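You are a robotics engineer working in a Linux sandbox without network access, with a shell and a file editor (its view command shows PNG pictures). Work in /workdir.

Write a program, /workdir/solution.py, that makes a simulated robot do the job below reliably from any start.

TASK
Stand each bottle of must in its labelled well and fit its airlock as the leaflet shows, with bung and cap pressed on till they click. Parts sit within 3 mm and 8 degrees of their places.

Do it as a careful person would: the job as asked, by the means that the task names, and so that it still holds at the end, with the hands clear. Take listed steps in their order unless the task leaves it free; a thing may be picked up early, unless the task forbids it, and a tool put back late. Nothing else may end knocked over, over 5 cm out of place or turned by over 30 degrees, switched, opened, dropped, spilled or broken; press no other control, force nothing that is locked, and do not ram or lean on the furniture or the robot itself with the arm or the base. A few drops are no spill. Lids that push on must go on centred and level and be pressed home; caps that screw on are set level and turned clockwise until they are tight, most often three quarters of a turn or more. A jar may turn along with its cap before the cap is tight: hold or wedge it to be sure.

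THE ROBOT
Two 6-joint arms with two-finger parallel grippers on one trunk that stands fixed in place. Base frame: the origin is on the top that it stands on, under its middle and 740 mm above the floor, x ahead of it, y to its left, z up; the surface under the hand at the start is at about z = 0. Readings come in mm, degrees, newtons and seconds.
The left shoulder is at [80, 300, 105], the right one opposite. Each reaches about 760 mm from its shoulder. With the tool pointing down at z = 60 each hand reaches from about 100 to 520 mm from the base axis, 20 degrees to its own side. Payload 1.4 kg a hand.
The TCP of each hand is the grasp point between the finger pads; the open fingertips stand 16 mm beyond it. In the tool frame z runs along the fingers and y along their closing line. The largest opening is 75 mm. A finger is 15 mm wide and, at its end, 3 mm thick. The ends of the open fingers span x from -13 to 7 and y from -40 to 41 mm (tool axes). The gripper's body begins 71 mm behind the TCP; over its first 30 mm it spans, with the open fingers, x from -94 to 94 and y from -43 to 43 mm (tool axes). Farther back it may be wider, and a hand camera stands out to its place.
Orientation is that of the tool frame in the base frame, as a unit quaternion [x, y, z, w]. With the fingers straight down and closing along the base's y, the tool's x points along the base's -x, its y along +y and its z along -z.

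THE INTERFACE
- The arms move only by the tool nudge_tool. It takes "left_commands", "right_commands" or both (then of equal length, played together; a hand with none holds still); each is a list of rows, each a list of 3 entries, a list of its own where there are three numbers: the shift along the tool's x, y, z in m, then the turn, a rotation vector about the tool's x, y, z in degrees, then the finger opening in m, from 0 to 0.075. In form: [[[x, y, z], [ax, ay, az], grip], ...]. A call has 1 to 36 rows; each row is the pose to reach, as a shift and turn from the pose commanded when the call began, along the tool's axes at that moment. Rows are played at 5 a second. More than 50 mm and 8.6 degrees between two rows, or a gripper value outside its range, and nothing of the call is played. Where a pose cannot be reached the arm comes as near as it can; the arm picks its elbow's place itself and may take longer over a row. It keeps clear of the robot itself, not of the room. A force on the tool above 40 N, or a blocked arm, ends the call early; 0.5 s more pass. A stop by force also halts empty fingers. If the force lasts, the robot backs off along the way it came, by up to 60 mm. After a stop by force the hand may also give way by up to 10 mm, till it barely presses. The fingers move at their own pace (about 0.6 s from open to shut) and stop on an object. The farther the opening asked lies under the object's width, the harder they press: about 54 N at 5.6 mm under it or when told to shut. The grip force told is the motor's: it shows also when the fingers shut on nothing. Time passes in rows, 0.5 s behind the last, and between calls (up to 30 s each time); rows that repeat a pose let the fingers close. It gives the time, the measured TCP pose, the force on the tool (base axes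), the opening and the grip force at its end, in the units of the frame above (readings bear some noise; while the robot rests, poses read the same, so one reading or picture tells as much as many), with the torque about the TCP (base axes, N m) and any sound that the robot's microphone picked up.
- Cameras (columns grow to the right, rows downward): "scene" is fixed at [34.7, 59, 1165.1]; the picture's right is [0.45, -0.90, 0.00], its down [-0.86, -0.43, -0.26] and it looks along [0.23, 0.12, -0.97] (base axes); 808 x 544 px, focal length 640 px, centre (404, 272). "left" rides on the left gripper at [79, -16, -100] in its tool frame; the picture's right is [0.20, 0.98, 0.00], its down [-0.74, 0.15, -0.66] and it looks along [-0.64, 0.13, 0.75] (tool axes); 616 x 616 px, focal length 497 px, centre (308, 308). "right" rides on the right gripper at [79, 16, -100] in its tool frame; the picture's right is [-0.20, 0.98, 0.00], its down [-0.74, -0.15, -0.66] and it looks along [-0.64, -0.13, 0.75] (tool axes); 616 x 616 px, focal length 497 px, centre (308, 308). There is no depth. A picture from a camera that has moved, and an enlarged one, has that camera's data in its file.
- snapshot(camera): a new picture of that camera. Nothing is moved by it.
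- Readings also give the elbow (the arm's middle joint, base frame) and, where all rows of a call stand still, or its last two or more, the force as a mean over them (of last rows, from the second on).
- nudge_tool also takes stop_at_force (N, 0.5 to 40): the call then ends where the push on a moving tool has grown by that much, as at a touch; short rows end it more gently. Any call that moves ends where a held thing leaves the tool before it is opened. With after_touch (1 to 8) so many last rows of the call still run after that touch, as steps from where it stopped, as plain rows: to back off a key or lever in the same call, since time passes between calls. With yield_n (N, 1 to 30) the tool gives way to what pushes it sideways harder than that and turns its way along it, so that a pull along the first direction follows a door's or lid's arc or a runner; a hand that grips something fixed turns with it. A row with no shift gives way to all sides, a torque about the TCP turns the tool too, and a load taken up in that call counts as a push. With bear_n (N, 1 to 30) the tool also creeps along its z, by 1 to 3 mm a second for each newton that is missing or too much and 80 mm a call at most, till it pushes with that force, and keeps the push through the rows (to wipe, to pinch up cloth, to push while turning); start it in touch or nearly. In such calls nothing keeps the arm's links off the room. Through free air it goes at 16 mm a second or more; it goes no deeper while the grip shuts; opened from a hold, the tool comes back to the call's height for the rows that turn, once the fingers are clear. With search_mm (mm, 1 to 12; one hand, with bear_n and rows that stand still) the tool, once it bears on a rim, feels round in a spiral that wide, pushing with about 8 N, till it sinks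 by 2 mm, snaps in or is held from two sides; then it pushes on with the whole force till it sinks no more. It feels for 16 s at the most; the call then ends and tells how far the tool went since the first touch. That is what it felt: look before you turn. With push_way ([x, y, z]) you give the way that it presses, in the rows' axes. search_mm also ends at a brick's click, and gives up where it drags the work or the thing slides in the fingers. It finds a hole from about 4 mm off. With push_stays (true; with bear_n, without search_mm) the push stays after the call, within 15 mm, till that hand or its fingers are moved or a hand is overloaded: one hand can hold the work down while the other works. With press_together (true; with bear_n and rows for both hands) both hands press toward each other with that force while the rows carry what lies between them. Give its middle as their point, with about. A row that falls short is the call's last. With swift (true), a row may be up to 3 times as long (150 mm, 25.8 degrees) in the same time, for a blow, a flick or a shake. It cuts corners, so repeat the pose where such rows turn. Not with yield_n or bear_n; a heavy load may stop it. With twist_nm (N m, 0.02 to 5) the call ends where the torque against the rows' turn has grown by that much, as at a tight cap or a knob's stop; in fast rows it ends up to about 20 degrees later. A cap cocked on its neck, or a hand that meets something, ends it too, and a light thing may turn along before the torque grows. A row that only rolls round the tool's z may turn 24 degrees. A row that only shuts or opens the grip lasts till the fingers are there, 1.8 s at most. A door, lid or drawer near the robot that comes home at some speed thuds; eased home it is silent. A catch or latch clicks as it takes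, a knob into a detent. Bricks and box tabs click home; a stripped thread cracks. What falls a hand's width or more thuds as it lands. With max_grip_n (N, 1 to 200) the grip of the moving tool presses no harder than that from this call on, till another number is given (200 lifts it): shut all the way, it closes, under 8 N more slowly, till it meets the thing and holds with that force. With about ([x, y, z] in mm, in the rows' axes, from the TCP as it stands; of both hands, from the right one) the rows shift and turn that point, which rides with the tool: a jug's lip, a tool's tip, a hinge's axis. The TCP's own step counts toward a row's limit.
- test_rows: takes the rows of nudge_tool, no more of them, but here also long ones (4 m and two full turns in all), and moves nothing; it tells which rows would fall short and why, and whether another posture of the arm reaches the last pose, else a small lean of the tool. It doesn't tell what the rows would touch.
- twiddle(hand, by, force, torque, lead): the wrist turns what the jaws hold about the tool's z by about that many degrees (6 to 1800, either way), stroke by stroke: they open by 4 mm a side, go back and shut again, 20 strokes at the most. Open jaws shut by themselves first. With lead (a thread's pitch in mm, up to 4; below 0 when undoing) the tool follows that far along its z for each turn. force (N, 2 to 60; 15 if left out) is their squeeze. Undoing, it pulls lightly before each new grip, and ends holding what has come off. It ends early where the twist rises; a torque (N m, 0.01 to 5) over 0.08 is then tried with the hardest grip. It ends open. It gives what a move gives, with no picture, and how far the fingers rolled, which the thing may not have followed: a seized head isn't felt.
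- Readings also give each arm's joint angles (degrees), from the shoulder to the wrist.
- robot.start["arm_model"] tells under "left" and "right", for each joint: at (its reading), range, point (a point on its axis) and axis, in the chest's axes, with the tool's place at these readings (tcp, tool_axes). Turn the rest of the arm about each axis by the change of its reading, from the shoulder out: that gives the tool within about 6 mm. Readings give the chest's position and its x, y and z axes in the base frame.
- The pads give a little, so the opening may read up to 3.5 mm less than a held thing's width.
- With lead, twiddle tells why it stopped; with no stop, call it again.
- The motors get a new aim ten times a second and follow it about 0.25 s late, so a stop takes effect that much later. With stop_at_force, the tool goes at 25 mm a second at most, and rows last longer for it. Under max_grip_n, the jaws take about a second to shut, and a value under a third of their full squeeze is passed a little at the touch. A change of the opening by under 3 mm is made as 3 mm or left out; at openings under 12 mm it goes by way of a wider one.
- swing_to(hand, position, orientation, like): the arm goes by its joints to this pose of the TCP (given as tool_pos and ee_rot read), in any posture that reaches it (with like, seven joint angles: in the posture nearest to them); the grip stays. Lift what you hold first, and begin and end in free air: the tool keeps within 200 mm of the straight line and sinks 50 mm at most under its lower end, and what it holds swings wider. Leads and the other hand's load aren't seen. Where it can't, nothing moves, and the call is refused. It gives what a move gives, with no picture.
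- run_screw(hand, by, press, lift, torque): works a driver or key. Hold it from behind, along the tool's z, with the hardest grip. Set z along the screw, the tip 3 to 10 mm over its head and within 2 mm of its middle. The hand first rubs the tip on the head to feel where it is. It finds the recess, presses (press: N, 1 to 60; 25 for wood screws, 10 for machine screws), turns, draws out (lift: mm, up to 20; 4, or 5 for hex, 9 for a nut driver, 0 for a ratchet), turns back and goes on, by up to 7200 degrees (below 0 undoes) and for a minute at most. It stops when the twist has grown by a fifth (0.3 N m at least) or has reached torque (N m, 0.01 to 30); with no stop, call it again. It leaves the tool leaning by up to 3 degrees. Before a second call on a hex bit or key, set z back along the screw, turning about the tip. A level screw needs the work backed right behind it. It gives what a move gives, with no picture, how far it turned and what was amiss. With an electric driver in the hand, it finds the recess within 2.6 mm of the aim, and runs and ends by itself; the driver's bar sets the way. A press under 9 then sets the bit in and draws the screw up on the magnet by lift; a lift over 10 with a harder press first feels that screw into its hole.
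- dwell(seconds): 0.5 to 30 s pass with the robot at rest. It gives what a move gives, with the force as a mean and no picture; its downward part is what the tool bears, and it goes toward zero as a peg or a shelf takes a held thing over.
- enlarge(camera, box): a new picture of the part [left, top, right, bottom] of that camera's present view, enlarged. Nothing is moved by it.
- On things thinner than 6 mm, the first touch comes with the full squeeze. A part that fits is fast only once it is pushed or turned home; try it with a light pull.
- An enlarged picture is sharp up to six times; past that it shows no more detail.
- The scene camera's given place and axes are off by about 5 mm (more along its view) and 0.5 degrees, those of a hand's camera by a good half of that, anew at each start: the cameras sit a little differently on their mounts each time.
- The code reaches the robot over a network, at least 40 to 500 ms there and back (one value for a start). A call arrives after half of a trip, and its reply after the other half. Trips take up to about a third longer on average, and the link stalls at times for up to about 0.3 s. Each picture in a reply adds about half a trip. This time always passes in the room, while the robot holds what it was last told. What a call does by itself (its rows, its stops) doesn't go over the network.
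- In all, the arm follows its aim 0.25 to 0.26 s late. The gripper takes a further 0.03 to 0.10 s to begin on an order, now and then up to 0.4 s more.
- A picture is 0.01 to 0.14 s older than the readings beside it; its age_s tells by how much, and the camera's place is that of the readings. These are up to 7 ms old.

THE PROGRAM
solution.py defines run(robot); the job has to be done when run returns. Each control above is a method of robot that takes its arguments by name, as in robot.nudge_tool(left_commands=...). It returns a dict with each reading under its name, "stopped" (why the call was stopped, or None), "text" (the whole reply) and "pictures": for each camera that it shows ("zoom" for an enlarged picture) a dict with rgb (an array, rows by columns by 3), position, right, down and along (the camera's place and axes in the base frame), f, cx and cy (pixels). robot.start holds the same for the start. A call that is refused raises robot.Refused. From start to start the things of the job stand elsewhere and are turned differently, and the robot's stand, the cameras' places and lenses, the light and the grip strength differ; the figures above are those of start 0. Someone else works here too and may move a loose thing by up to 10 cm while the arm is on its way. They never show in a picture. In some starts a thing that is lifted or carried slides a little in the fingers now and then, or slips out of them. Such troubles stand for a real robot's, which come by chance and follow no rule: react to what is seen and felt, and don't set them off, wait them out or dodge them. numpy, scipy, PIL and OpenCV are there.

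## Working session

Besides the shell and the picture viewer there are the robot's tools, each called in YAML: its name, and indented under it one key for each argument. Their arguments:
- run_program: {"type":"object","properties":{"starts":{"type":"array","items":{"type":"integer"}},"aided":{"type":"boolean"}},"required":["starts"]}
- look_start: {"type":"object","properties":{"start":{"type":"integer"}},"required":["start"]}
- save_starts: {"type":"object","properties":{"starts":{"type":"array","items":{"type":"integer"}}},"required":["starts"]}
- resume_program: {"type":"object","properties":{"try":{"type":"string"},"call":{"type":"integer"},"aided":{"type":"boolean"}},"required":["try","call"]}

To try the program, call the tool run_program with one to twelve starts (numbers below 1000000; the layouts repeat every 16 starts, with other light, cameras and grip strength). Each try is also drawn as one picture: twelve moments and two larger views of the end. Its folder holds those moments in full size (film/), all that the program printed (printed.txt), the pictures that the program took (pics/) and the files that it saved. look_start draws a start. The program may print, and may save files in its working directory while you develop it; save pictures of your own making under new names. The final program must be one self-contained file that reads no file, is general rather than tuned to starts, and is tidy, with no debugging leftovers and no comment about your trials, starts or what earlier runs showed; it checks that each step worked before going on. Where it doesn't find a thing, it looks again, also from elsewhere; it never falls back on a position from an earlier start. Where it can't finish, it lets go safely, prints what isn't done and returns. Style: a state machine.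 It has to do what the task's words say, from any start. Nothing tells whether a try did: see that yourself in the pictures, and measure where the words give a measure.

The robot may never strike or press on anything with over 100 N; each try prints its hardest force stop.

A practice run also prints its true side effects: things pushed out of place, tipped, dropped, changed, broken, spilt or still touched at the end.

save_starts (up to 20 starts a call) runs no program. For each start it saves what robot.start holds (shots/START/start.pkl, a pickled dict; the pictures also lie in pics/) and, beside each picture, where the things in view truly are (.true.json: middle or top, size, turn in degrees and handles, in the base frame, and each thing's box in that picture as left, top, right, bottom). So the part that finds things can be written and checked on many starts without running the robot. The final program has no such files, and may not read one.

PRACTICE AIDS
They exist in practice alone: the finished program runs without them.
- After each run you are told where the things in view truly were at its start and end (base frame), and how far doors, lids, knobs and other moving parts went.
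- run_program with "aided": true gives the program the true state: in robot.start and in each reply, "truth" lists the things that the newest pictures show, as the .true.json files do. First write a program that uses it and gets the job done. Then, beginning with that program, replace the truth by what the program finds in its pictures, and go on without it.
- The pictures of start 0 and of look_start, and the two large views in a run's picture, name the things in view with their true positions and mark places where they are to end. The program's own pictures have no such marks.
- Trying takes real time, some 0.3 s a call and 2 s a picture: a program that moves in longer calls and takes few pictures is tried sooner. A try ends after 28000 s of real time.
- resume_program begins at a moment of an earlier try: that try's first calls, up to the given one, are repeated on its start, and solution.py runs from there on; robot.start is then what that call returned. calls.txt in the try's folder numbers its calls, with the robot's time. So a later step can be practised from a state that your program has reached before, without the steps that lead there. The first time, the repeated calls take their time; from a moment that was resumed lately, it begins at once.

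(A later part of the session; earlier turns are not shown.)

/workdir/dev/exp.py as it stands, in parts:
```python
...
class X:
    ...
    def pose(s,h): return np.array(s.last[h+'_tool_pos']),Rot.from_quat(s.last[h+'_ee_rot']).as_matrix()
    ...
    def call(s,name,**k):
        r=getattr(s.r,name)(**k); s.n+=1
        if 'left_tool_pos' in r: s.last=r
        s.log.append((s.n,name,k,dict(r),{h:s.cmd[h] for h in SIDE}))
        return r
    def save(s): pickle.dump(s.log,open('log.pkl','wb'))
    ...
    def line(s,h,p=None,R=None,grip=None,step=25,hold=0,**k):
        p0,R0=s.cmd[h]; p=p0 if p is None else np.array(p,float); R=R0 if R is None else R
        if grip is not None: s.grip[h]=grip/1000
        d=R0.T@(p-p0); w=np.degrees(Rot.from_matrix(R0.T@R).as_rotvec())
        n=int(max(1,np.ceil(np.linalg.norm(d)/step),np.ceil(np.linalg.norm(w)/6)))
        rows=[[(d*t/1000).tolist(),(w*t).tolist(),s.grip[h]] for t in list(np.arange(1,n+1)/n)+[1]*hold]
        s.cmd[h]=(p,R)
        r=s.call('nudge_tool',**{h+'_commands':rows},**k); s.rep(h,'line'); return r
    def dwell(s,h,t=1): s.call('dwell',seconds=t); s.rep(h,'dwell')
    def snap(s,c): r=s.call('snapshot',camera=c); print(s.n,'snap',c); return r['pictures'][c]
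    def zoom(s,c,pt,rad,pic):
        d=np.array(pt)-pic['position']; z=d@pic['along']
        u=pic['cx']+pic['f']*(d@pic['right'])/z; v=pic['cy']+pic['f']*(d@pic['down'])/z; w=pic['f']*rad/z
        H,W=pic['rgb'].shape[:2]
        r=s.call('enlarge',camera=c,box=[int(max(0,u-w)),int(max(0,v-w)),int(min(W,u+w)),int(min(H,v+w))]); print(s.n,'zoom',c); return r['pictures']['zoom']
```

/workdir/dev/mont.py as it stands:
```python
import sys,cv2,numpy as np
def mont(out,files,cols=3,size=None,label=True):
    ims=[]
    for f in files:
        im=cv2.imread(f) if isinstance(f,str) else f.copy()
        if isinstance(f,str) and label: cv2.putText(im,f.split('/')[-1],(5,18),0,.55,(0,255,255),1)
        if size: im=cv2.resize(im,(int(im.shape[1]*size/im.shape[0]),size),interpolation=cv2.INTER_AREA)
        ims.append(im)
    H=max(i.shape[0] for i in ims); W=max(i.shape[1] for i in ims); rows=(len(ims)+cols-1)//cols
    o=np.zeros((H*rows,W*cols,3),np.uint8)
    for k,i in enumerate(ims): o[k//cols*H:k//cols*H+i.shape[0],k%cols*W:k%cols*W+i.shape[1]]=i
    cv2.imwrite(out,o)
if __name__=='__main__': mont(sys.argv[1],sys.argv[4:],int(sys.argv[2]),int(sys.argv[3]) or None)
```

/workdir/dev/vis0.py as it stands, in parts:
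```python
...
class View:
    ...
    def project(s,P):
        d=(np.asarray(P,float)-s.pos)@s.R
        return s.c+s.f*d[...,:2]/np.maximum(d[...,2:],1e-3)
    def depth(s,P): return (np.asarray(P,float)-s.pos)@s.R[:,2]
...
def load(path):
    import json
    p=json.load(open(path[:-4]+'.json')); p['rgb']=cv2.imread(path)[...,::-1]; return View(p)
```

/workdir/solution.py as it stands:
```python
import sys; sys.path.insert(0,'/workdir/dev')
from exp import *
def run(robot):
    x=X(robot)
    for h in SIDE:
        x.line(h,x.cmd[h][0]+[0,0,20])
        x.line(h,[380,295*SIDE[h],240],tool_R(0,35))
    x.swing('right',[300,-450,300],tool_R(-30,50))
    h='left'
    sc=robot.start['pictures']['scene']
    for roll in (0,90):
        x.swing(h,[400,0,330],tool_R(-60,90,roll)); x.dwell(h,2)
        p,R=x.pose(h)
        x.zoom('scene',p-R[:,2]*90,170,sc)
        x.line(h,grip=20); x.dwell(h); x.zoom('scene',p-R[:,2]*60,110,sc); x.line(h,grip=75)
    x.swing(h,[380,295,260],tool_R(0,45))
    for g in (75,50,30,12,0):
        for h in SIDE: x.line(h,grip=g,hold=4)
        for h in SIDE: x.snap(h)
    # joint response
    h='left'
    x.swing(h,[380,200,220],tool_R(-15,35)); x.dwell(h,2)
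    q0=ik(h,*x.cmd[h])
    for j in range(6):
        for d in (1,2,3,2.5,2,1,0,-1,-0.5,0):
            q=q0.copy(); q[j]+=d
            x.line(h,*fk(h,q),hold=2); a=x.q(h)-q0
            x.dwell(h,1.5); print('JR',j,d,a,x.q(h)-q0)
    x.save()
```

View /workdir/v/a.png

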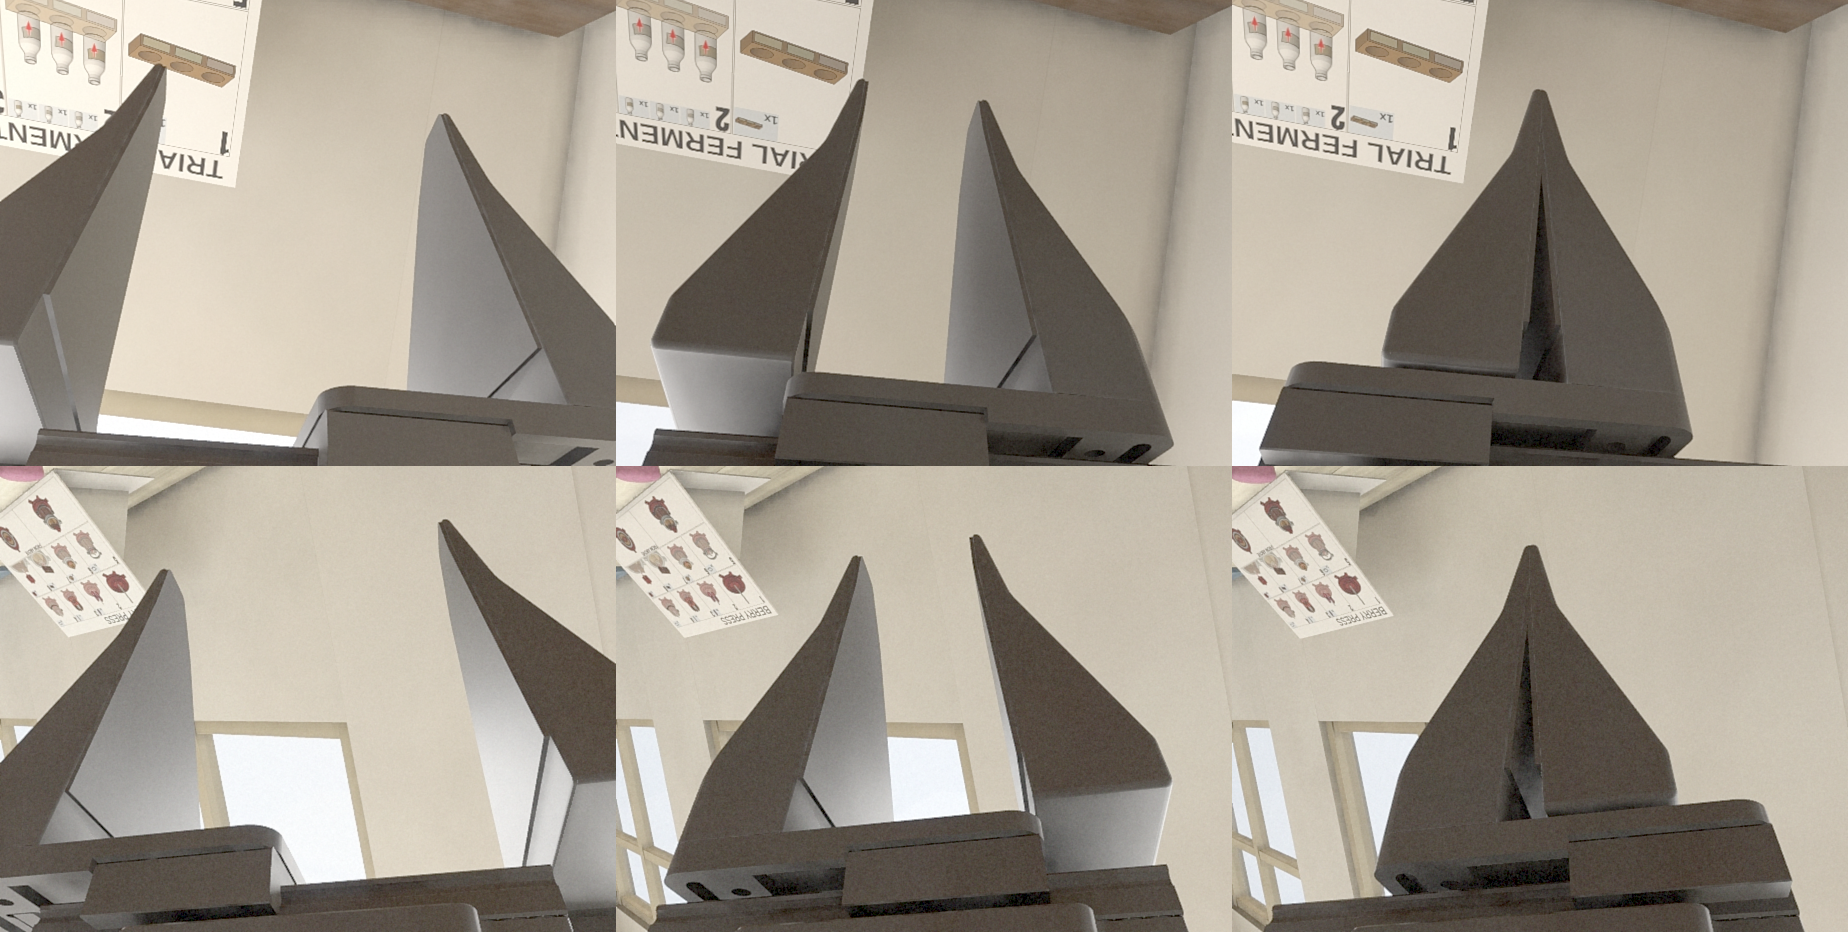

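```bash
cd /workdir; mkdir -p src; cat > src/10_base.py <<'EOF'
"""Stand three bottles of must in their labelled wells and fit their airlocks.

The scene camera gives a rough map of the table. Every grasp and every fit is then steered by the
hand's own camera, which finds the outlines of the known parts. Lengths are in mm; angles are in
degrees unless a helper says otherwise.
"""
import itertools
from dataclasses import dataclass, field

import cv2
import numpy as np
from scipy import ndimage
from scipy.spatial.transform import Rotation

UP = np.array([0.0, 0.0, 1.0])


# ---------------------------------------------------------------------------------------------
# Geometry
# ---------------------------------------------------------------------------------------------

def norm(v):
    return np.linalg.norm(v, axis=-1)


def unit(v):
    v = np.asarray(v, float)
    return v / np.maximum(norm(v), 1e-12)[..., None]


def wrap(angle):
    return (angle + 180.0) % 360.0 - 180.0


def heading(v):
    return np.degrees(np.arctan2(v[1], v[0]))


def level(azimuth):
    """The horizontal unit vector with this heading."""
    return np.array([np.cos(np.radians(azimuth)), np.sin(np.radians(azimuth)), 0.0])


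def angle_between(a, b):
    return np.degrees(np.arccos(np.clip(unit(a) @ unit(b), -1.0, 1.0)))


def about(axis, angle):
    """Rotation matrices about the coordinate axis 0, 1 or 2, for one angle or an array of them."""
    c, s = np.cos(np.radians(angle)), np.sin(np.radians(angle))
    i, j = (axis + 1) % 3, (axis + 2) % 3
    rot = np.zeros(np.shape(angle) + (3, 3))
    rot[..., axis, axis] = 1.0
    rot[..., i, i], rot[..., i, j], rot[..., j, i], rot[..., j, j] = c, -s, s, c
    return rot


def turn(vector):
    return Rotation.from_rotvec(vector, degrees=True).as_matrix()


def turn_vector(rot):
    return Rotation.from_matrix(rot).as_rotvec(degrees=True)


def aligning(a, b):
    """The least rotation that takes the direction a to b."""
    axis = np.cross(unit(a), unit(b))
    if norm(axis) < 1e-9:
        axis = np.cross(a, [0.6, 0.8, 0.0])
    return turn(unit(axis) * angle_between(a, b))


@dataclass
class Pose:
    pos: np.ndarray
    rot: np.ndarray = field(default_factory=lambda: np.eye(3))

    @property
    def axis(self):
        return self.rot[:, 2]

    def apply(self, points):
        return np.asarray(points, float) @ self.rot.T + self.pos

    def local(self, points):
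        return (np.asarray(points, float) - self.pos) @ self.rot

    def along(self, distance):
        return self.pos + distance * self.axis

    def inverse(self):
        return Pose(-self.pos @ self.rot, self.rot.T)

    def __matmul__(self, other):
        return Pose(self.apply(other.pos), self.rot @ other.rot)

    def shifted(self, shift):
        return Pose(self.pos + shift, self.rot)

    def turned(self, rot, centre):
        return Pose(centre + rot @ (self.pos - centre), rot @ self.rot)

    def towards(self, other, share):
        return Pose(self.pos + share * (other.pos - self.pos),
                    turn(share * turn_vector(other.rot @ self.rot.T)) @ self.rot)

    def apart(self, other):
        """Distance and angle to another pose."""
        return norm(other.pos - self.pos), norm(turn_vector(other.rot @ self.rot.T))


def tool_rot(azimuth, tilt):
    """Fingers leaning by tilt from straight down towards azimuth, their closing line level."""
    return about(2, azimuth) @ about(1, 180.0 - np.asarray(tilt, float))


EOF
cat > src/20_kin.py <<'EOF'
# ---------------------------------------------------------------------------------------------
# The robot's kinematics and shape
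# ---------------------------------------------------------------------------------------------

SIDE = {"left": 1.0, "right": -1.0}
LIMITS = np.array([[-148, 173], [-88, 118], [2, 175], [-88, 88], [2, 178], [-118, 118]], float)
SHOULDER_OUT, UPPER_ARM, WRIST = 20.0, 264.0, 74.1
FOREARM = np.array([-60.0, 0.0, 245.0])
HAND = np.array([44.0, 0.0, 166.2])
WIDE_OPEN = 75.0


def arm_root(hand):
    return np.array([60.0, 300.0 * SIDE[hand], 105.0])


def links(hand, q):
    """Origins and axes of upper arm, forearm, wrist and tool, for joint angles of shape (..., 6)."""
    q, side = np.asarray(q, float), SIDE[hand]
    trunk = about(2, -side * q[..., 0])
    upper = trunk @ about(1, q[..., 1])
    fore = upper @ about(1, q[..., 2])
    wrist = fore @ about(1, q[..., 3])
    tool = wrist @ about(0, -side * (q[..., 4] - 90.0)) @ about(2, -side * q[..., 5])
    shoulder = arm_root(hand) + SHOULDER_OUT * trunk[..., 0]
    elbow = shoulder + UPPER_ARM * upper[..., 2]
    pivot = elbow + fore @ FOREARM
    tcp = pivot + WRIST * wrist[..., 2] + tool @ HAND
    return (shoulder, upper), (elbow, fore), (pivot, wrist), (tcp, tool)


def forward(hand, q):
    return Pose(*links(hand, q)[3])


def inverse(hand, pos, rot):
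    """Joint angles for tool poses of any leading shape; NaN where the arm is too short."""
    side = SIDE[hand]
    reach = pos - rot @ HAND - arm_root(hand)
    yaw = np.degrees(np.arctan2(reach[..., 1], reach[..., 0]))
    flat = about(2, -yaw) @ rot
    pitch = np.degrees(np.arctan2(flat[..., 0, 2], flat[..., 2, 2])) % 360.0
    rest = about(1, -pitch) @ flat
    out = norm(reach[..., :2]) - SHOULDER_OUT - WRIST * np.sin(np.radians(pitch))
    high = reach[..., 2] - WRIST * np.cos(np.radians(pitch))
    fore = norm(FOREARM)
    cosine = (out ** 2 + high ** 2 - UPPER_ARM ** 2 - fore ** 2) / (2 * UPPER_ARM * fore)
    bend = np.arccos(np.where(abs(cosine) <= 1, cosine, np.nan))
    shoulder = np.degrees(np.arctan2(out, high)
                          - np.arctan2(fore * np.sin(bend), UPPER_ARM + fore * np.cos(bend)))
    elbow = np.degrees(bend + np.arctan2(-FOREARM[0], FOREARM[2]))
    return np.stack([-side * yaw, shoulder, elbow, pitch - shoulder - elbow,
                     90.0 - side * np.degrees(np.arctan2(-rest[..., 1, 2], rest[..., 2, 2])),
                     -side * np.degrees(np.arctan2(-rest[..., 0, 1], rest[..., 0, 0]))], -1)


def joint_room(q):
    """Degrees left to the nearest joint limit; a nearly straight elbow counts as a limit."""
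    room = np.minimum(q - LIMITS[:, 0], LIMITS[:, 1] - q).min(-1)
    return np.nan_to_num(np.minimum(room, (q[..., 2] - 26.0) / 2), nan=-99.0)


def jacobian(hand, q):
    """Shift (mm) and turn (degrees) of the tool for one degree of each joint."""
    here = forward(hand, q)
    pos, rot = links(hand, q + 0.01 * np.eye(6))[3]
    return np.hstack([pos - here.pos, turn_vector(rot @ here.rot.T)]).T / 0.01


def beads(start, end, count):
    """A row of balls (x, y, z, radius) from one ball to another."""
    return np.linspace(np.array(start, float), np.array(end, float), count)


def hand_balls(hand, opening):
    """Balls that cover gripper and camera, in tool axes; the fingers' come first."""
    balls = []
    for sign in (1, -1):
        y = opening / 2
        finger = np.vstack([beads([-1, y + 1.5, 11, 5], [-1, y + 4, -8, 8], 4),
                            beads([-6, y + 8, -20, 11], [-10, y + 22, -54, 19], 3),
                            beads([-17, y + 4, -6, 7], [-48, y + 13, -38, 14], 4),
                            beads([-42, y + 24, -60, 18], [-76, y + 22, -64, 19], 2)])
        balls.append(finger * [1, sign, 1, 1])
    balls += [beads([x, -36, -80, 20], [x, 36, -80, 20], 4) for x in (-10, -44, -78)]
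    side = -16 * SIDE[hand]
    balls += [beads([-44, 0, -110, 33], [-44, 0, -166, 35], 3), [[-80, 0, -102, 22]],
              beads([5, side / 4, -112, 9], [58, side, -108, 9], 4), [[83, side, -105, 20]]]
    return np.vstack(balls)


FINGER_BALLS = 26
ARM_BALLS = (beads([0, 0, 60, 40], [0, 0, 264, 48], 6),
             np.vstack([[[-35, 0, 15, 50]], beads([-60, 0, 55, 40], [-60, 0, 245, 42], 6)]),
             np.array([[-38, 0, 74, 38], [-62, 0, 74, 36], [0, 0, 35, 40]], float))


def body_balls(hand, q, tool_balls):
    """Centres (..., n, 3) and radii (n) of the balls of a hand, followed by those of its arm."""
    frames = links(hand, q)
    groups = list(zip((frames[3],) + frames[:3], (tool_balls,) + ARM_BALLS))
    centres = [origin[..., None, :] + balls[:, :3] @ np.swapaxes(axes, -1, -2)
               for (origin, axes), balls in groups]
    return np.concatenate(centres, -2), np.concatenate([balls[:, 3] for _, balls in groups])


EOF
cat > dev/build.py <<'EOF'
import glob,sys
def build(tail=None,out='/workdir/solution.py'):
    s=''.join(open(f).read() for f in sorted(glob.glob('/workdir/src/*.py')))
    if tail: s+='\n\n'+''.join(open('/workdir/dev/'+t).read()+'\n' for t in tail)
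    open(out,'w').write(s.rstrip()+'\n')
if __name__=='__main__':
    build(None,'/workdir/dev/sol.py'); build(sys.argv[1:] or None)
EOF
python3 dev/build.py; cat > dev/t1.py <<'EOF'
from sol import *
import vis0,pickle,kin
from mont import mont
q=np.array([10,20,80,50,70,30.])
for h in SIDE:
    P=forward(h,q); print(P.pos-kin.fk(h,q)[0], inverse(h,P.pos,P.rot))
log=pickle.load(open('runs/005_start12/log.pkl','rb'))
ims=[]
for n,name,k,r,c in log:
    if 'left_tool_pos' in r: last=r
    if name=='enlarge' and len(ims)<3:
        v=vis0.View(r['pictures']['zoom']); im=v.rgb[...,::-1].astype(np.uint8).copy()
        C,R=body_balls('left',np.array(last['left_joint angles'])[[0,1,3,4,5,6]],hand_balls('left',last['left_opening']))
        for p,rad,d in zip(v.project(C),R,v.depth(C)): cv2.circle(im,(int(p[0]),int(p[1])),int(rad*v.f/d),(0,255,0))
        if last['left_opening']>70: ims.append(im)
mont('v/a.png',ims,2)
EOF
python3 dev/t1.py
```

```text
[ 0.00000000e+00  2.84217094e-14 -2.84217094e-14] [10. 20. 80. 50. 70. 30.]
[ 0.00000000e+00 -2.84217094e-14 -2.84217094e-14] [10. 20. 80. 50. 70. 30.]
```

View /workdir/v/a.png

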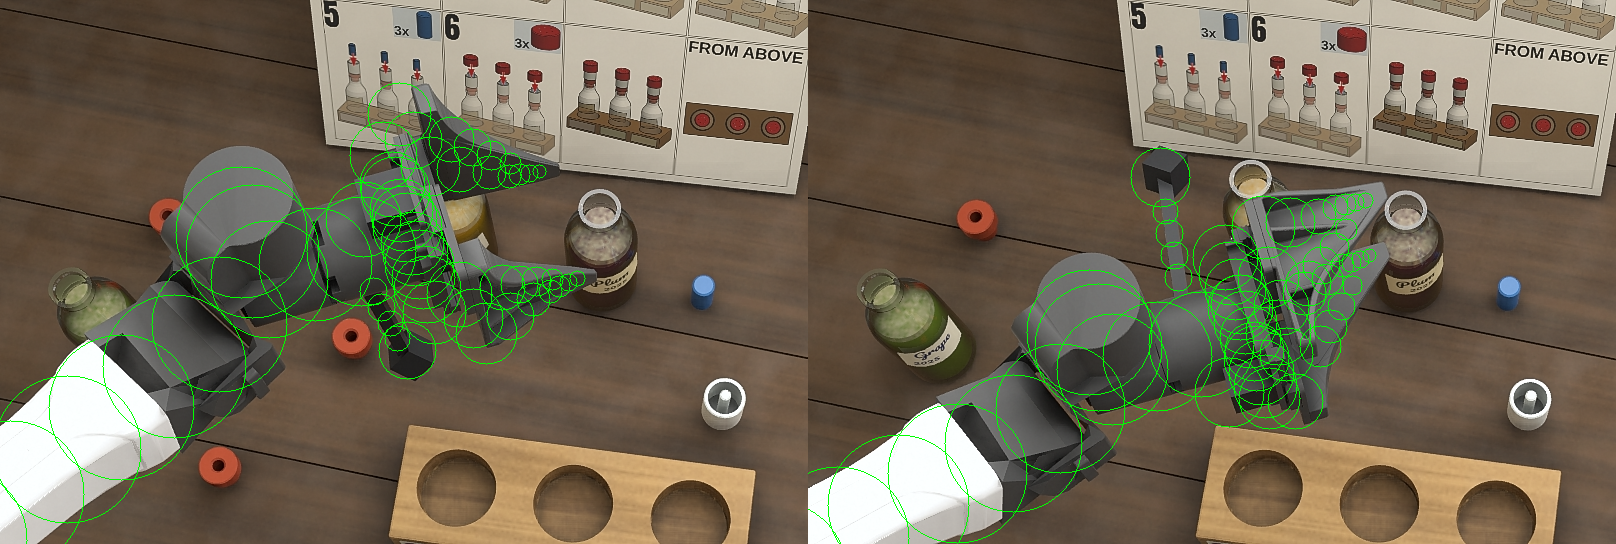

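```bash
cd /workdir; sed -i 's/beads(\[-42, y + 24, -60, 18\], \[-76, y + 22, -64, 19\], 2)/beads([-42, y + 24, -60, 19], [-84, y + 22, -63, 20], 2)/; s/\[-62, 0, 74, 36\]/[-78, 0, 74, 38]/' src/20_kin.py
cat > dev/e_survey.py <<'EOF'
import sys; sys.path.insert(0,'/workdir/dev')
from exp import X, tool_R, pickle
import vis0
def park_choices(hand,v):
    Q=np.array([[a,b,c,d,90,0] for a in(-25,0,25) for b in(-70,-50,-30,-10) for c in (30,60,90,120,150) for d in(-60,-20,20,60)],float)
    C,R=body_balls(hand,Q,hand_balls(hand,75)[::3])
    y=C[...,1]*SIDE[hand]
    ok=((C[...,0]-R>-300)&(C[...,0]+R<330)&(y+R<430)&(y-R>130)).all(1)&(C[:,:15,2]-R[:15]>280).all(1)
    Q,C=Q[ok],C[ok]
    G=np.array([[x,y,20] for x in range(60,680,30) for y in range(-750,850,30)],float); uv=v.project(G); G=G[(uv>0).all(1)&(uv<[v.w,v.h]).all(1)]
    D=unit(G-v.pos); rel=C-v.pos; t=rel@D.T
    hid=(((rel**2).sum(-1)[...,None]-t**2<(R[:,None]+15)**2)&(t>0)).any(1)
    return Q,hid
def run(robot):
    x=X(robot); sc=robot.start['pictures']['scene']; v=vis0.View(sc)
    for h in SIDE:
        p,R=x.cmd[h]; ax=links(h,x.q(h))[2][1][:,1]
        x.line(h,p+[0,0,20]); x.line(h,p+[0,0,150],turn(-45*ax)@R)
    for g in (75,40,0):
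        for h in SIDE: x.line(h,grip=g,hold=4)
        for h in SIDE: x.snap(h)
    for h in SIDE: x.line(h,grip=75,hold=2)
    seen={}
    for k in range(2):
        for h in SIDE:
            Q,hid=park_choices(h,v)
            cost=(hid&seen.get(h,True)).sum(1)+.1*hid.sum(1); b=cost.argmin(); seen[h]=hid[b]
            P=forward(h,Q[b]); print(h,len(Q),Q[b],cost[b],hid[b].sum())
            try:
                x.call('swing_to',hand=h,position=P.pos.tolist(),orientation=Rotation.from_matrix(P.rot).as_quat().tolist(),like=np.insert(Q[b],2,0).tolist()); print(x.q(h),x.last['stopped'],x.last['time_s'])
            except robot.Refused as e: print('refused',e)
        x.dwell('left',1)
        x.snap('scene')
        if k==0:
            for a in (0,368):
                for b in (0,248): x.call('enlarge',camera='scene',box=[a,b,a+440,b+296])
    t=[t for t in x.last['truth'] if t['name']=='bottle holder'][0]
    x.zoom('scene',t['centre'],170,sc)
    x.save()
EOF
python3 dev/build.py e_survey.py
```

```text
(no output)
```

run_program:
  starts: [0,3,4,5]
  aided: true

```text
start 0: the program ran to its end; ended at 33 s after 31 calls; force stops 0; side effects: none; picture: runs/006_start0/film.png
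truly, at the start (base frame, mm): bottle holder middle [294.0, 241.0, 19.0], turned 76.0 degrees; plum must bottle middle [368.0, -8.0, 71.0], turned -62.0 degrees; airlock cup middle [169.0, -84.0, 32.0], turned 111.0 degrees; airlock bell middle [215.0, 55.0, 17.0], turned 24.0 degrees; grape must bottle middle [486.0, 436.0, 71.0], turned 124.0 degrees; airlock cup middle [323.0, -251.0, 32.0], turned 118.0 degrees; airlock bell middle [392.0, -212.0, 17.0], turned 153.0 degrees; quince must bottle middle [308.0, 494.0, 71.0], turned -150.0 degrees; airlock cup middle [540.0, -229.0, 17.0], turned -141.0 degrees; airlock bell middle [524.0, -177.0, 17.0], turned 77.0 degrees; rubber bung middle [470.0, 218.0, 14.0], turned 75.0 degrees; airlock cap middle [261.0, -76.0, 12.0], turned -95.0 degrees; rubber bung middle [155.0, 445.0, 14.0], turned 136.0 degrees; airlock cap middle [599.0, -41.0, 12.0], turned -127.0 degrees; rubber bung middle [408.0, 464.0, 14.0], turned -148.0 degrees; airlock holder middle [451.0, -237.0, 15.0], turned -92.0 degrees
truly, at the end (base frame, mm): bottle holder middle [294.0, 241.0, 19.0], turned 76.0 degrees; plum must bottle middle [368.0, -8.0, 71.0], turned -62.0 degrees; airlock cup middle [169.0, -84.0, 32.0], turned 111.0 degrees; airlock bell middle [215.0, 55.0, 17.0], turned 24.0 degrees; grape must bottle middle [486.0, 436.0, 71.0], turned 124.0 degrees; airlock cup middle [323.0, -251.0, 32.0], turned 118.0 degrees; airlock bell middle [392.0, -212.0, 17.0], turned 153.0 degrees; quince must bottle middle [308.0, 494.0, 71.0], turned -150.0 degrees; airlock cup middle [540.0, -229.0, 17.0], turned -141.0 degrees; airlock bell middle [524.0, -177.0, 17.0], turned 77.0 degrees; rubber bung middle [470.0, 218.0, 14.0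], turned 75.0 degrees; airlock cap middle [261.0, -76.0, 12.0], turned -95.0 degrees; airlock cap middle [599.0, -41.0, 12.0], turned -127.0 degrees; airlock cap middle [263.0, -421.0, 12.0], turned 29.0 degrees; airlock holder middle [451.0, -237.0, 15.0], turned -92.0 degrees; leaflet middle [669.0, 233.0, 133.0], turned -94.0 degrees
1 line left t 0.9 [400.5 293.5 131.9] err [ 2.6 -0.1 -3.8] [-0.11 -1.03  0.01] F [-2.2, 0.4, -1.6] open 74.9 0.1 None []
2 line left t 3.3 [393.3 293.4 263.5] err [-4.6 -0.2 -2.2] [-0.44  1.81 -0.32] F [2.1, 1.1, 2.2] open 74.9 0.0 None []
3 line right t 4.3 [ 401.8 -293.6  143.3] err [ 3.   0.5 -1.3] [-0.   -1.38  0.11] F [-2.2, -0.2, -1.3] open 74.9 0.0 None []
4 line right t 6.7 [ 394.3 -294.6  271.8] err [-4.5 -0.5 -2.8] [ 0.2   1.98 -0.09] F [1.7, 1.0, 3.0] open 74.9 0.1 None []
5 line left t 8.4 [396.4 293.  265.3] err [-1.5 -0.6 -0.4] [-0.44  0.83 -0.31] F [1.4, 0.0, 1.8] open 74.9 0.1 None []
6 line right t 10.2 [ 398.  -294.4  273.8] err [-0.8 -0.3 -0.8] [0.16 0.85 0.01] F [2.4, 1.3, 2.3] open 74.9 0.0 None []
7 snap left
8 snap right
9 line left t 13.0 [396.4 293.7 264.7] err [-1.5  0.1 -1. ] [-0.28  0.83 -0.11] F [1.2, 0.4, 1.3] open 40.0 0.0 None []
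10 line right t 15.2 [ 397.9 -294.2  273.1] err [-0.9 -0.1 -1.5] [0.16 0.85 0.01] F [0.1, 0.3, 1.9] open 40.0 0.1 None []
11 snap left
12 snap right
13 line left t 18.2 [396.3 293.7 264.4] err [-1.6  0.1 -1.3] [-0.23  0.83 -0.22] F [1.6, 0.1, 2.1] open 0.0 42.1 None []
14 line right t 20.4 [ 397.9 -294.1  273. ] err [-0.9  0.  -1.6] [ 0.2   0.85 -0.1 ] F [0.7, -0.1, 0.1] open 0.0 41.5 None []
15 snap left
16 snap right
17 line left t 23.2 [396.3 293.7 264.2] err [-1.6  0.1 -1.5] [-0.23  0.83 -0.22] F [1.4, 0.5, 0.5] open 74.9 0.1 None []
18 line right t 25.0 [ 397.9 -294.   273. ] err [-0.9  0.1 -1.6] [0.16 0.85 0.01] F [0.3, -0.1, 0.7] open 74.9 0.1 None []
left 69 [-25. -70.  90. -20.  90.   0.] 3.3 3
refused it found no way there; nothing moved
right 70 [  0. -70.  90. -20.  90.   0.] 2.2 2
refused it found no way there; nothing moved
19 dwell left t 27.4 [396.1 293.8 264.2] err [-1.8  0.2 -1.5] [-0.23  0.83 -0.22] F [1.0, 0.6, 1.0] open 74.9 0.1 None []
20 snap scene
left 69 [  0. -70.  90. -20.  90.   0.] 2.3 3
refused it found no way there; nothing moved
right 70 [  0. -70.  90. -20.  90.   0.] 2.2 2
refused it found no way there; nothing moved
25 dwell left t 31.9 [396.  293.8 264.2] err [-1.9  0.2 -1.5] [-0.23  0.83 -0.22] F [1.0, -0.4, 1.5] open 74.9 0.1 None []
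26 snap scene
27 zoom scene

start 3: the program ran to its end; ended at 26 s after 31 calls; force stops 0; side effects: none; picture: runs/006_start3/film.png
truly, at the start (base frame, mm): bottle holder middle [210.0, -116.0, 19.0], turned -176.0 degrees; plum must bottle middle [419.0, 28.0, 71.0], turned 172.0 degrees; airlock cup middle [307.0, -572.0, 32.0], turned -57.0 degrees; airlock bell middle [294.0, -285.0, 17.0], turned -17.0 degrees; grape must bottle middle [108.0, 68.0, 71.0], turned -48.0 degrees; airlock cup middle [397.0, -226.0, 32.0], turned 5.0 degrees; airlock bell middle [489.0, -302.0, 17.0], turned 69.0 degrees; quince must bottle middle [439.0, -107.0, 71.0], turned 8.0 degrees; airlock cup middle [135.0, -582.0, 32.0], turned 118.0 degrees; airlock bell middle [334.0, -413.0, 17.0], turned 142.0 degrees; rubber bung middle [163.0, -264.0, 14.0], turned -72.0 degrees; airlock cap middle [336.0, -225.0, 12.0], turned -70.0 degrees; rubber bung middle [518.0, 245.0, 14.0], turned -54.0 degrees; airlock cap middle [323.0, -714.0, 12.0], turned 101.0 degrees; rubber bung middle [445.0, 163.0, 14.0], turned 65.0 degrees; airlock cap middle [311.0, -352.0, 12.0], turned 93.0 degrees
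truly, at the end (base frame, mm): bottle holder middle [210.0, -116.0, 19.0], turned -176.0 degrees; plum must bottle middle [419.0, 28.0, 71.0], turned 172.0 degrees; airlock cup middle [307.0, -572.0, 32.0], turned -57.0 degrees; airlock bell middle [294.0, -285.0, 17.0], turned -17.0 degrees; grape must bottle middle [108.0, 68.0, 71.0], turned -48.0 degrees; airlock cup middle [397.0, -226.0, 32.0], turned 5.0 degrees; airlock bell middle [489.0, -302.0, 17.0], turned 69.0 degrees; quince must bottle middle [439.0, -107.0, 71.0], turned 8.0 degrees; airlock cup middle [135.0, -582.0, 32.0], turned 118.0 degrees; airlock bell middle [334.0, -413.0, 17.0], turned 142.0 degrees; rubber bung middle [163.0, -264.0, 14.0], turned -72.0 degrees; airlock cap middle [336.0, -225.0, 12.0], turned -70.0 degrees; rubber bung middle [518.0, 245.0, 14.0], turned -54.0 degrees; rubber bung middle [445.0, 163.0, 14.0], turned 65.0 degrees; airlock cap middle [311.0, -352.0, 12.0], turned 93.0 degrees; airlock holder middle [440.0, -520.0, 15.0], turned -90.0 degrees
9.4]']
2 line left t 3.0 [393.6 294.2 263.9] err [-4.9  0.1 -2.3] [ 0.13  2.07 -0.08] F [1.8, -0.3, 3.1] open 75.0 0.0 None ['head pan, tilt: [-17.5, 59.4]']
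3 line right t 3.8 [ 400.6 -294.1  143.6] err [ 2.5  0.2 -2.8] [ 0.11 -1.15  0.11] F [-2.7, -0.2, -1.0] open 75.0 0.1 None ['head pan, tilt: [-17.5, 59.4]']
4 line right t 6.0 [ 395.4 -294.5  274. ] err [-2.7 -0.2 -2.4] [ 0.05  2.09 -0.02] F [2.1, 0.1, 3.2] open 75.0 0.1 None ['head pan, tilt: [-17.5, 59.4]']
5 line left t 7.7 [397.4 294.2 266.4] err [-1.1  0.1  0.2] [ 0.12  0.94 -0.07] F [1.9, 0.1, 1.6] open 75.0 0.0 None ['head pan, tilt: [-17.5, 59.4]']
6 line right t 9.3 [ 399.5 -294.6  274.9] err [ 1.4 -0.3 -1.5] [-0.05  1.07 -0.08] F [1.9, 0.1, 2.6] open 75.0 0.1 None ['head pan, tilt: [-17.5, 59.4]']
7 snap left
8 snap right
9 line left t 11.4 [397.7 294.4 266.4] err [-0.8  0.3  0.2] [-0.03  0.83 -0.  ] F [3.0, 0.1, 2.8] open 40.0 0.0 None ['head pan, tilt: [-17.5, 59.4]']
10 line right t 13.2 [ 399.6 -294.5  274.2] err [ 1.5 -0.2 -2.2] [ 0.05  1.07 -0.03] F [1.6, -0.2, 1.9] open 40.0 0.1 None ['head pan, tilt: [-17.5, 59.4]']
11 snap left
12 snap right
13 line left t 15.4 [397.9 294.4 266.2] err [-0.6  0.3  0. ] [-0.03  0.83 -0.  ] F [2.0, -0.5, 2.3] open 0.0 39.3 None ['head pan, tilt: [-17.5, 59.4]']
14 line right t 17.2 [ 399.4 -294.5  274. ] err [ 1.3 -0.2 -2.4] [ 0.05  1.07 -0.03] F [1.7, -0.5, 3.1] open 0.0 39.6 None ['head pan, tilt: [-17.5, 59.4]']
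15 snap left
16 snap right
17 line left t 19.1 [398.2 294.6 266. ] err [-0.3  0.5 -0.2] [-0.03  0.83 -0.  ] F [1.1, 0.0, 1.7] open 74.4 0.1 None ['head pan, tilt: [-17.5, 59.4]']
18 line right t 20.8 [ 399.3 -294.5  273.9] err [ 1.2 -0.2 -2.5] [ 0.05  1.07 -0.03] F [2.6, -0.4, 1.5] open 74.7 0.1 None ['head pan, tilt: [-17.5, 59.4]']
left 69 [  0. -70.  90. -20.  90.   0.] 11.0 10
refused it found no way there; nothing moved
right 70 [  0. -70.  90. -20.  90.   0.] 9.9 9
refused it found no way there; nothing moved
19 dwell left t 22.6 [398.1 294.6 265.7] err [-0.4  0.5 -0.5] [-0.03  0.83 -0.  ] F [2.0, -0.1, 2.6] open 74.4 0.1 None ['head pan, tilt: [-17.5, 59.4]']
20 snap scene
left 69 [-25. -70.  90. -20.  90.   0.] 10.1 11
refused it found no way there; nothing moved
right 70 [-25. -70.  90.  20.  90.   0.] 8.3 13
refused it found no way there; nothing moved
25 dwell left t 25.4 [397.7 294.5 265.4] err [-0.8  0.4 -0.8] [-0.03  0.83 -0.  ] F [1.7, -0.7, 3.4] open 74.4 0.2 None ['head pan, tilt: [-17.5, 59.4]']
26 snap scene
27 zoom scene

start 4: the program ran to its end; ended at 25 s after 31 calls; force stops 0; side effects: none; picture: runs/006_start4/film.png
truly, at the start (base frame, mm): bottle holder middle [297.0, -27.0, 19.0], turned -107.0 degrees; plum must bottle middle [232.0, 211.0, 71.0], turned 97.0 degrees; airlock cup middle [478.0, -113.0, 32.0], turned 59.0 degrees; airlock bell middle [152.0, -125.0, 17.0], turned -94.0 degrees; grape must bottle middle [323.0, 241.0, 71.0], turned 78.0 degrees; airlock cup middle [466.0, -218.0, 32.0], turned 42.0 degrees; airlock bell middle [358.0, -307.0, 17.0], turned 6.0 degrees; quince must bottle middle [438.0, 397.0, 71.0], turned 154.0 degrees; airlock cup middle [173.0, -527.0, 32.0], turned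 143.0 degrees; airlock bell middle [193.0, -404.0, 17.0], turned 116.0 degrees; rubber bung middle [474.0, 60.0, 14.0], turned -102.0 degrees; airlock cap middle [330.0, -514.0, 12.0], turned -140.0 degrees; rubber bung middle [286.0, 425.0, 14.0], turned 39.0 degrees; airlock cap middle [271.0, -375.0, 12.0], turned 176.0 degrees; rubber bung middle [528.0, 205.0, 14.0], turned -176.0 degrees; airlock cap middle [407.0, -527.0, 12.0], turned 30.0 degrees
truly, at the end (base frame, mm): bottle holder middle [297.0, -27.0, 19.0], turned -107.0 degrees; plum must bottle middle [232.0, 211.0, 71.0], turned 97.0 degrees; grape must bottle middle [323.0, 241.0, 71.0], turned 78.0 degrees; airlock cup middle [466.0, -218.0, 32.0], turned 42.0 degrees; airlock bell middle [358.0, -307.0, 17.0], turned 6.0 degrees; quince must bottle middle [438.0, 397.0, 71.0], turned 154.0 degrees; airlock cup middle [173.0, -527.0, 32.0], turned 143.0 degrees; airlock bell middle [193.0, -404.0, 17.0], turned 116.0 degrees; rubber bung middle [474.0, 60.0, 14.0], turned -102.0 degrees; airlock cap middle [330.0, -514.0, 12.0], turned -140.0 degrees; rubber bung middle [286.0, 425.0, 14.0], turned 39.0 degrees; airlock cap middle [271.0, -375.0, 12.0], turned 176.0 degrees; rubber bung middle [528.0, 205.0, 14.0], turned -176.0 degrees; airlock cap middle [407.0, -527.0, 12.0], turned 30.0 degrees; airlock holder middle [440.0, -370.0, 15.0], turned -90.0 degrees
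1 line left t 0.8 [398.9 295.1 148. ] err [ 2.  -0.1 -2.2] [-0.01 -1.15  0.01] F [-3.0, 0.4, -1.2] open 74.9 0.1 None []
2 line left t 3.0 [393.6 295.5 278.1] err [-3.3  0.3 -2.1] [0.26 1.73 0.23] F [1.7, -0.3, 3.4] open 74.9 0.0 None []
3 line right t 3.8 [ 398.9 -294.   140.4] err [ 1.6  0.  -4.4] [-0.   -0.8   0.11] F [-2.6, -0.2, -1.3] open 74.9 0.1 None []
4 line right t 6.0 [ 393.3 -293.9  272.5] err [-4.   0.1 -2.3] [-0.22  1.58 -0.08] F [1.4, 1.3, 3.1] open 74.9 0.1 None []
5 line left t 7.5 [396.6 296.2 278.6] err [-0.3  1.  -1.6] [0.21 0.75 0.34] F [1.4, -1.0, 1.7] open 74.9 0.1 None []
6 line right t 9.1 [ 396.3 -294.2  273.2] err [-1.  -0.2 -1.6] [-0.11  0.86 -0.05] F [2.9, 0.9, 2.5] open 74.9 0.1 None []
7 snap left
8 snap right
9 line left t 11.1 [397.2 296.3 278.9] err [ 0.3  1.1 -1.3] [0.21 0.6  0.34] F [1.3, -0.2, 2.5] open 39.9 0.0 None []
10 line right t 12.9 [ 396.1 -294.5  272.9] err [-1.2 -0.5 -1.9] [-0.11  0.86 -0.05] F [1.0, 0.2, 1.6] open 39.9 0.0 None []
11 snap left
12 snap right
13 line left t 15.1 [397.1 296.2 278.7] err [ 0.2  1.  -1.5] [0.15 0.6  0.19] F [0.0, -1.1, 0.7] open 0.0 46.0 None []
14 line right t 16.9 [ 396.  -294.5  272.6] err [-1.3 -0.5 -2.2] [-0.07  0.97 -0.15] F [1.6, 0.4, 1.5] open 0.0 46.2 None []
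15 snap left
16 snap right
17 line left t 18.7 [397.1 296.3 278.7] err [ 0.2  1.1 -1.5] [0.21 0.49 0.34] F [1.3, -0.8, 1.3] open 74.9 0.1 None []
18 line right t 20.3 [ 395.9 -294.6  272.5] err [-1.4 -0.6 -2.3] [-0.07  0.97 -0.15] F [0.1, -0.5, 0.7] open 74.9 0.1 None []
left 69 [-25. -70.  90. -20.  90.   0.] 9.9 9
refused it found no way there; nothing moved
right 70 [  0. -70.  90. -20.  90.   0.] 17.6 16
refused it found no way there; nothing moved
19 dwell left t 22.0 [397.  296.4 278.7] err [ 0.1  1.2 -1.5] [0.21 0.6  0.34] F [1.6, -0.3, 1.7] open 74.9 0.1 None []
20 snap scene
left 69 [  0. -50.  60. -20.  90.   0.] 9.1 11
refused it found no way there; nothing moved
right 70 [  0. -50.  60. -20.  90.   0.] 8.9 19
refused it found no way there; nothing moved
25 dwell left t 24.4 [397.  296.4 278.6] err [ 0.1  1.2 -1.6] [0.21 0.6  0.34] F [2.2, -1.0, 1.7] open 74.9 0.1 None []
26 snap scene
27 zoom scene

start 5: the program ran to its end; ended at 29 s after 31 calls; force stops 0; side effects: none; picture: runs/006_start5/film.png
truly, at the start (base frame, mm): bottle holder middle [256.0, -52.0, 19.0], turned -20.0 degrees; plum must bottle middle [207.0, 289.0, 71.0], turned 127.0 degrees; airlock cup middle [236.0, -277.0, 32.0], turned 98.0 degrees; airlock bell middle [276.0, -183.0, 17.0], turned -92.0 degrees; grape must bottle middle [443.0, 400.0, 71.0], turned -159.0 degrees; airlock cup middle [208.0, -399.0, 32.0], turned -6.0 degrees; airlock bell middle [544.0, -444.0, 17.0], turned -109.0 degrees; quince must bottle middle [197.0, 110.0, 71.0], turned 112.0 degrees; airlock cup middle [150.0, -275.0, 32.0], turned 118.0 degrees; airlock bell middle [318.0, -234.0, 17.0], turned -7.0 degrees; rubber bung middle [403.0, 198.0, 14.0], turned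 34.0 degrees; airlock cap middle [286.0, -535.0, 12.0], turned -93.0 degrees; rubber bung middle [317.0, 132.0, 14.0], turned -2.0 degrees; airlock cap middle [305.0, -453.0, 12.0], turned 156.0 degrees; airlock cap middle [351.0, -357.0, 12.0], turned 36.0 degrees; airlock holder middle [440.0, -320.0, 15.0], turned -90.0 degrees
truly, at the end (base frame, mm): bottle holder middle [256.0, -52.0, 19.0], turned -20.0 degrees; plum must bottle middle [207.0, 289.0, 71.0], turned 127.0 degrees; airlock cup middle [236.0, -277.0, 32.0], turned 98.0 degrees; airlock bell middle [276.0, -183.0, 17.0], turned -92.0 degrees; grape must bottle middle [443.0, 400.0, 71.0], turned -159.0 degrees; airlock cup middle [208.0, -399.0, 32.0], turned -6.0 degrees; airlock bell middle [544.0, -444.0, 17.0], turned -109.0 degrees; airlock cup middle [150.0, -275.0, 32.0], turned 118.0 degrees; airlock bell middle [318.0, -234.0, 17.0], turned -7.0 degrees; rubber bung middle [403.0, 198.0, 14.0], turned 34.0 degrees; airlock cap middle [286.0, -535.0, 12.0], turned -93.0 degrees; airlock cap middle [305.0, -453.0, 12.0], turned 156.0 degrees; rubber bung middle [400.0, 125.0, 14.0], turned -81.0 degrees; airlock cap middle [351.0, -357.0, 12.0], turned 36.0 degrees
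1 line left t 0.8 [401.1 294.7 142.1] err [ 3.6 -0.1 -2.2] [-0.11 -1.26  0.01] F [-2.5, 0.4, -1.2] open 75.1 0.1 None []
2 line left t 3.1 [393.  294.2 273.1] err [-4.5 -0.6 -1.2] [-0.38  1.7  -0.17] F [1.5, 0.1, 2.7] open 75.1 0.1 None []
3 line right t 3.9 [ 400.7 -294.1  142.3] err [ 2.3  0.  -5.3] [-0.   -0.8   0.11] F [-2.5, 0.5, -1.5] open 75.1 0.0 None []
4 line right t 6.2 [ 393.9 -293.9  275.8] err [-4.5  0.2 -1.8] [0.35 1.79 0.18] F [2.6, -0.5, 3.7] open 75.1 0.1 None []
5 line left t 7.8 [396.3 294.7 274.2] err [-1.2 -0.1 -0.1] [-0.38  0.72 -0.17] F [0.1, -1.1, 2.0] open 75.1 0.1 None []
6 line right t 9.5 [ 396.1 -293.5  276.4] err [-2.3  0.6 -1.2] [0.35 1.18 0.17] F [1.3, -0.5, 1.1] open 75.1 0.0 None []
7 snap left
8 snap right
9 line left t 11.8 [396.3 293.7 274.4] err [-1.2 -1.1  0.1] [-0.34  0.72 -0.27] F [2.3, -0.4, 2.8] open 40.1 0.1 None []
10 line right t 13.6 [ 396.3 -294.3  275.9] err [-2.1 -0.2 -1.7] [0.46 1.18 0.21] F [2.0, -0.4, 2.2] open 40.1 0.0 None []
11 snap left
12 snap right
13 line left t 16.1 [396.2 294.  274.1] err [-1.3 -0.8 -0.2] [-0.38  0.72 -0.17] F [2.6, -0.2, 1.5] open 0.0 44.7 None []
14 line right t 18.0 [ 396.4 -294.4  275.2] err [-2.  -0.3 -2.4] [0.46 1.18 0.21] F [1.7, -0.3, 2.7] open 0.0 44.2 None []
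15 snap left
16 snap right
17 line left t 20.1 [396.4 294.5 273.5] err [-1.1 -0.3 -0.8] [-0.28  0.72 -0.12] F [0.1, -0.3, 1.4] open 74.8 0.1 None []
18 line right t 21.7 [ 396.3 -294.5  275. ] err [-2.1 -0.4 -2.6] [0.46 1.18 0.21] F [1.9, 0.2, 1.9] open 75.1 0.2 None []
left 69 [  0. -50. 150. -60.  90.   0.] 172.7 157
refused it found no way there; nothing moved
right 70 [  0. -70.  90. -20.  90.   0.] 17.6 16
refused it found no way there; nothing moved
19 dwell left t 23.7 [396.3 294.5 273.5] err [-1.2 -0.3 -0.8] [-0.28  0.72 -0.12] F [1.3, -0.1, 1.4] open 74.8 0.2 None []
20 snap scene
left 69 [-25. -70.  90. -20.  90.   0.] 31.5 245
refused it found no way there; nothing moved
right 70 [-25. -10.  30. -60.  90.   0.] 13.2 62
[-25.5 -12.1  31.5 -55.8  89.7   2.9] None 26.7
26 dwell left t 28.3 [396.3 294.5 273.4] err [-1.2 -0.3 -0.9] [-0.28  0.72 -0.12] F [0.9, 0.6, 0.3] open 74.8 0.0 None []
27 snap scene
28 zoom scene
```

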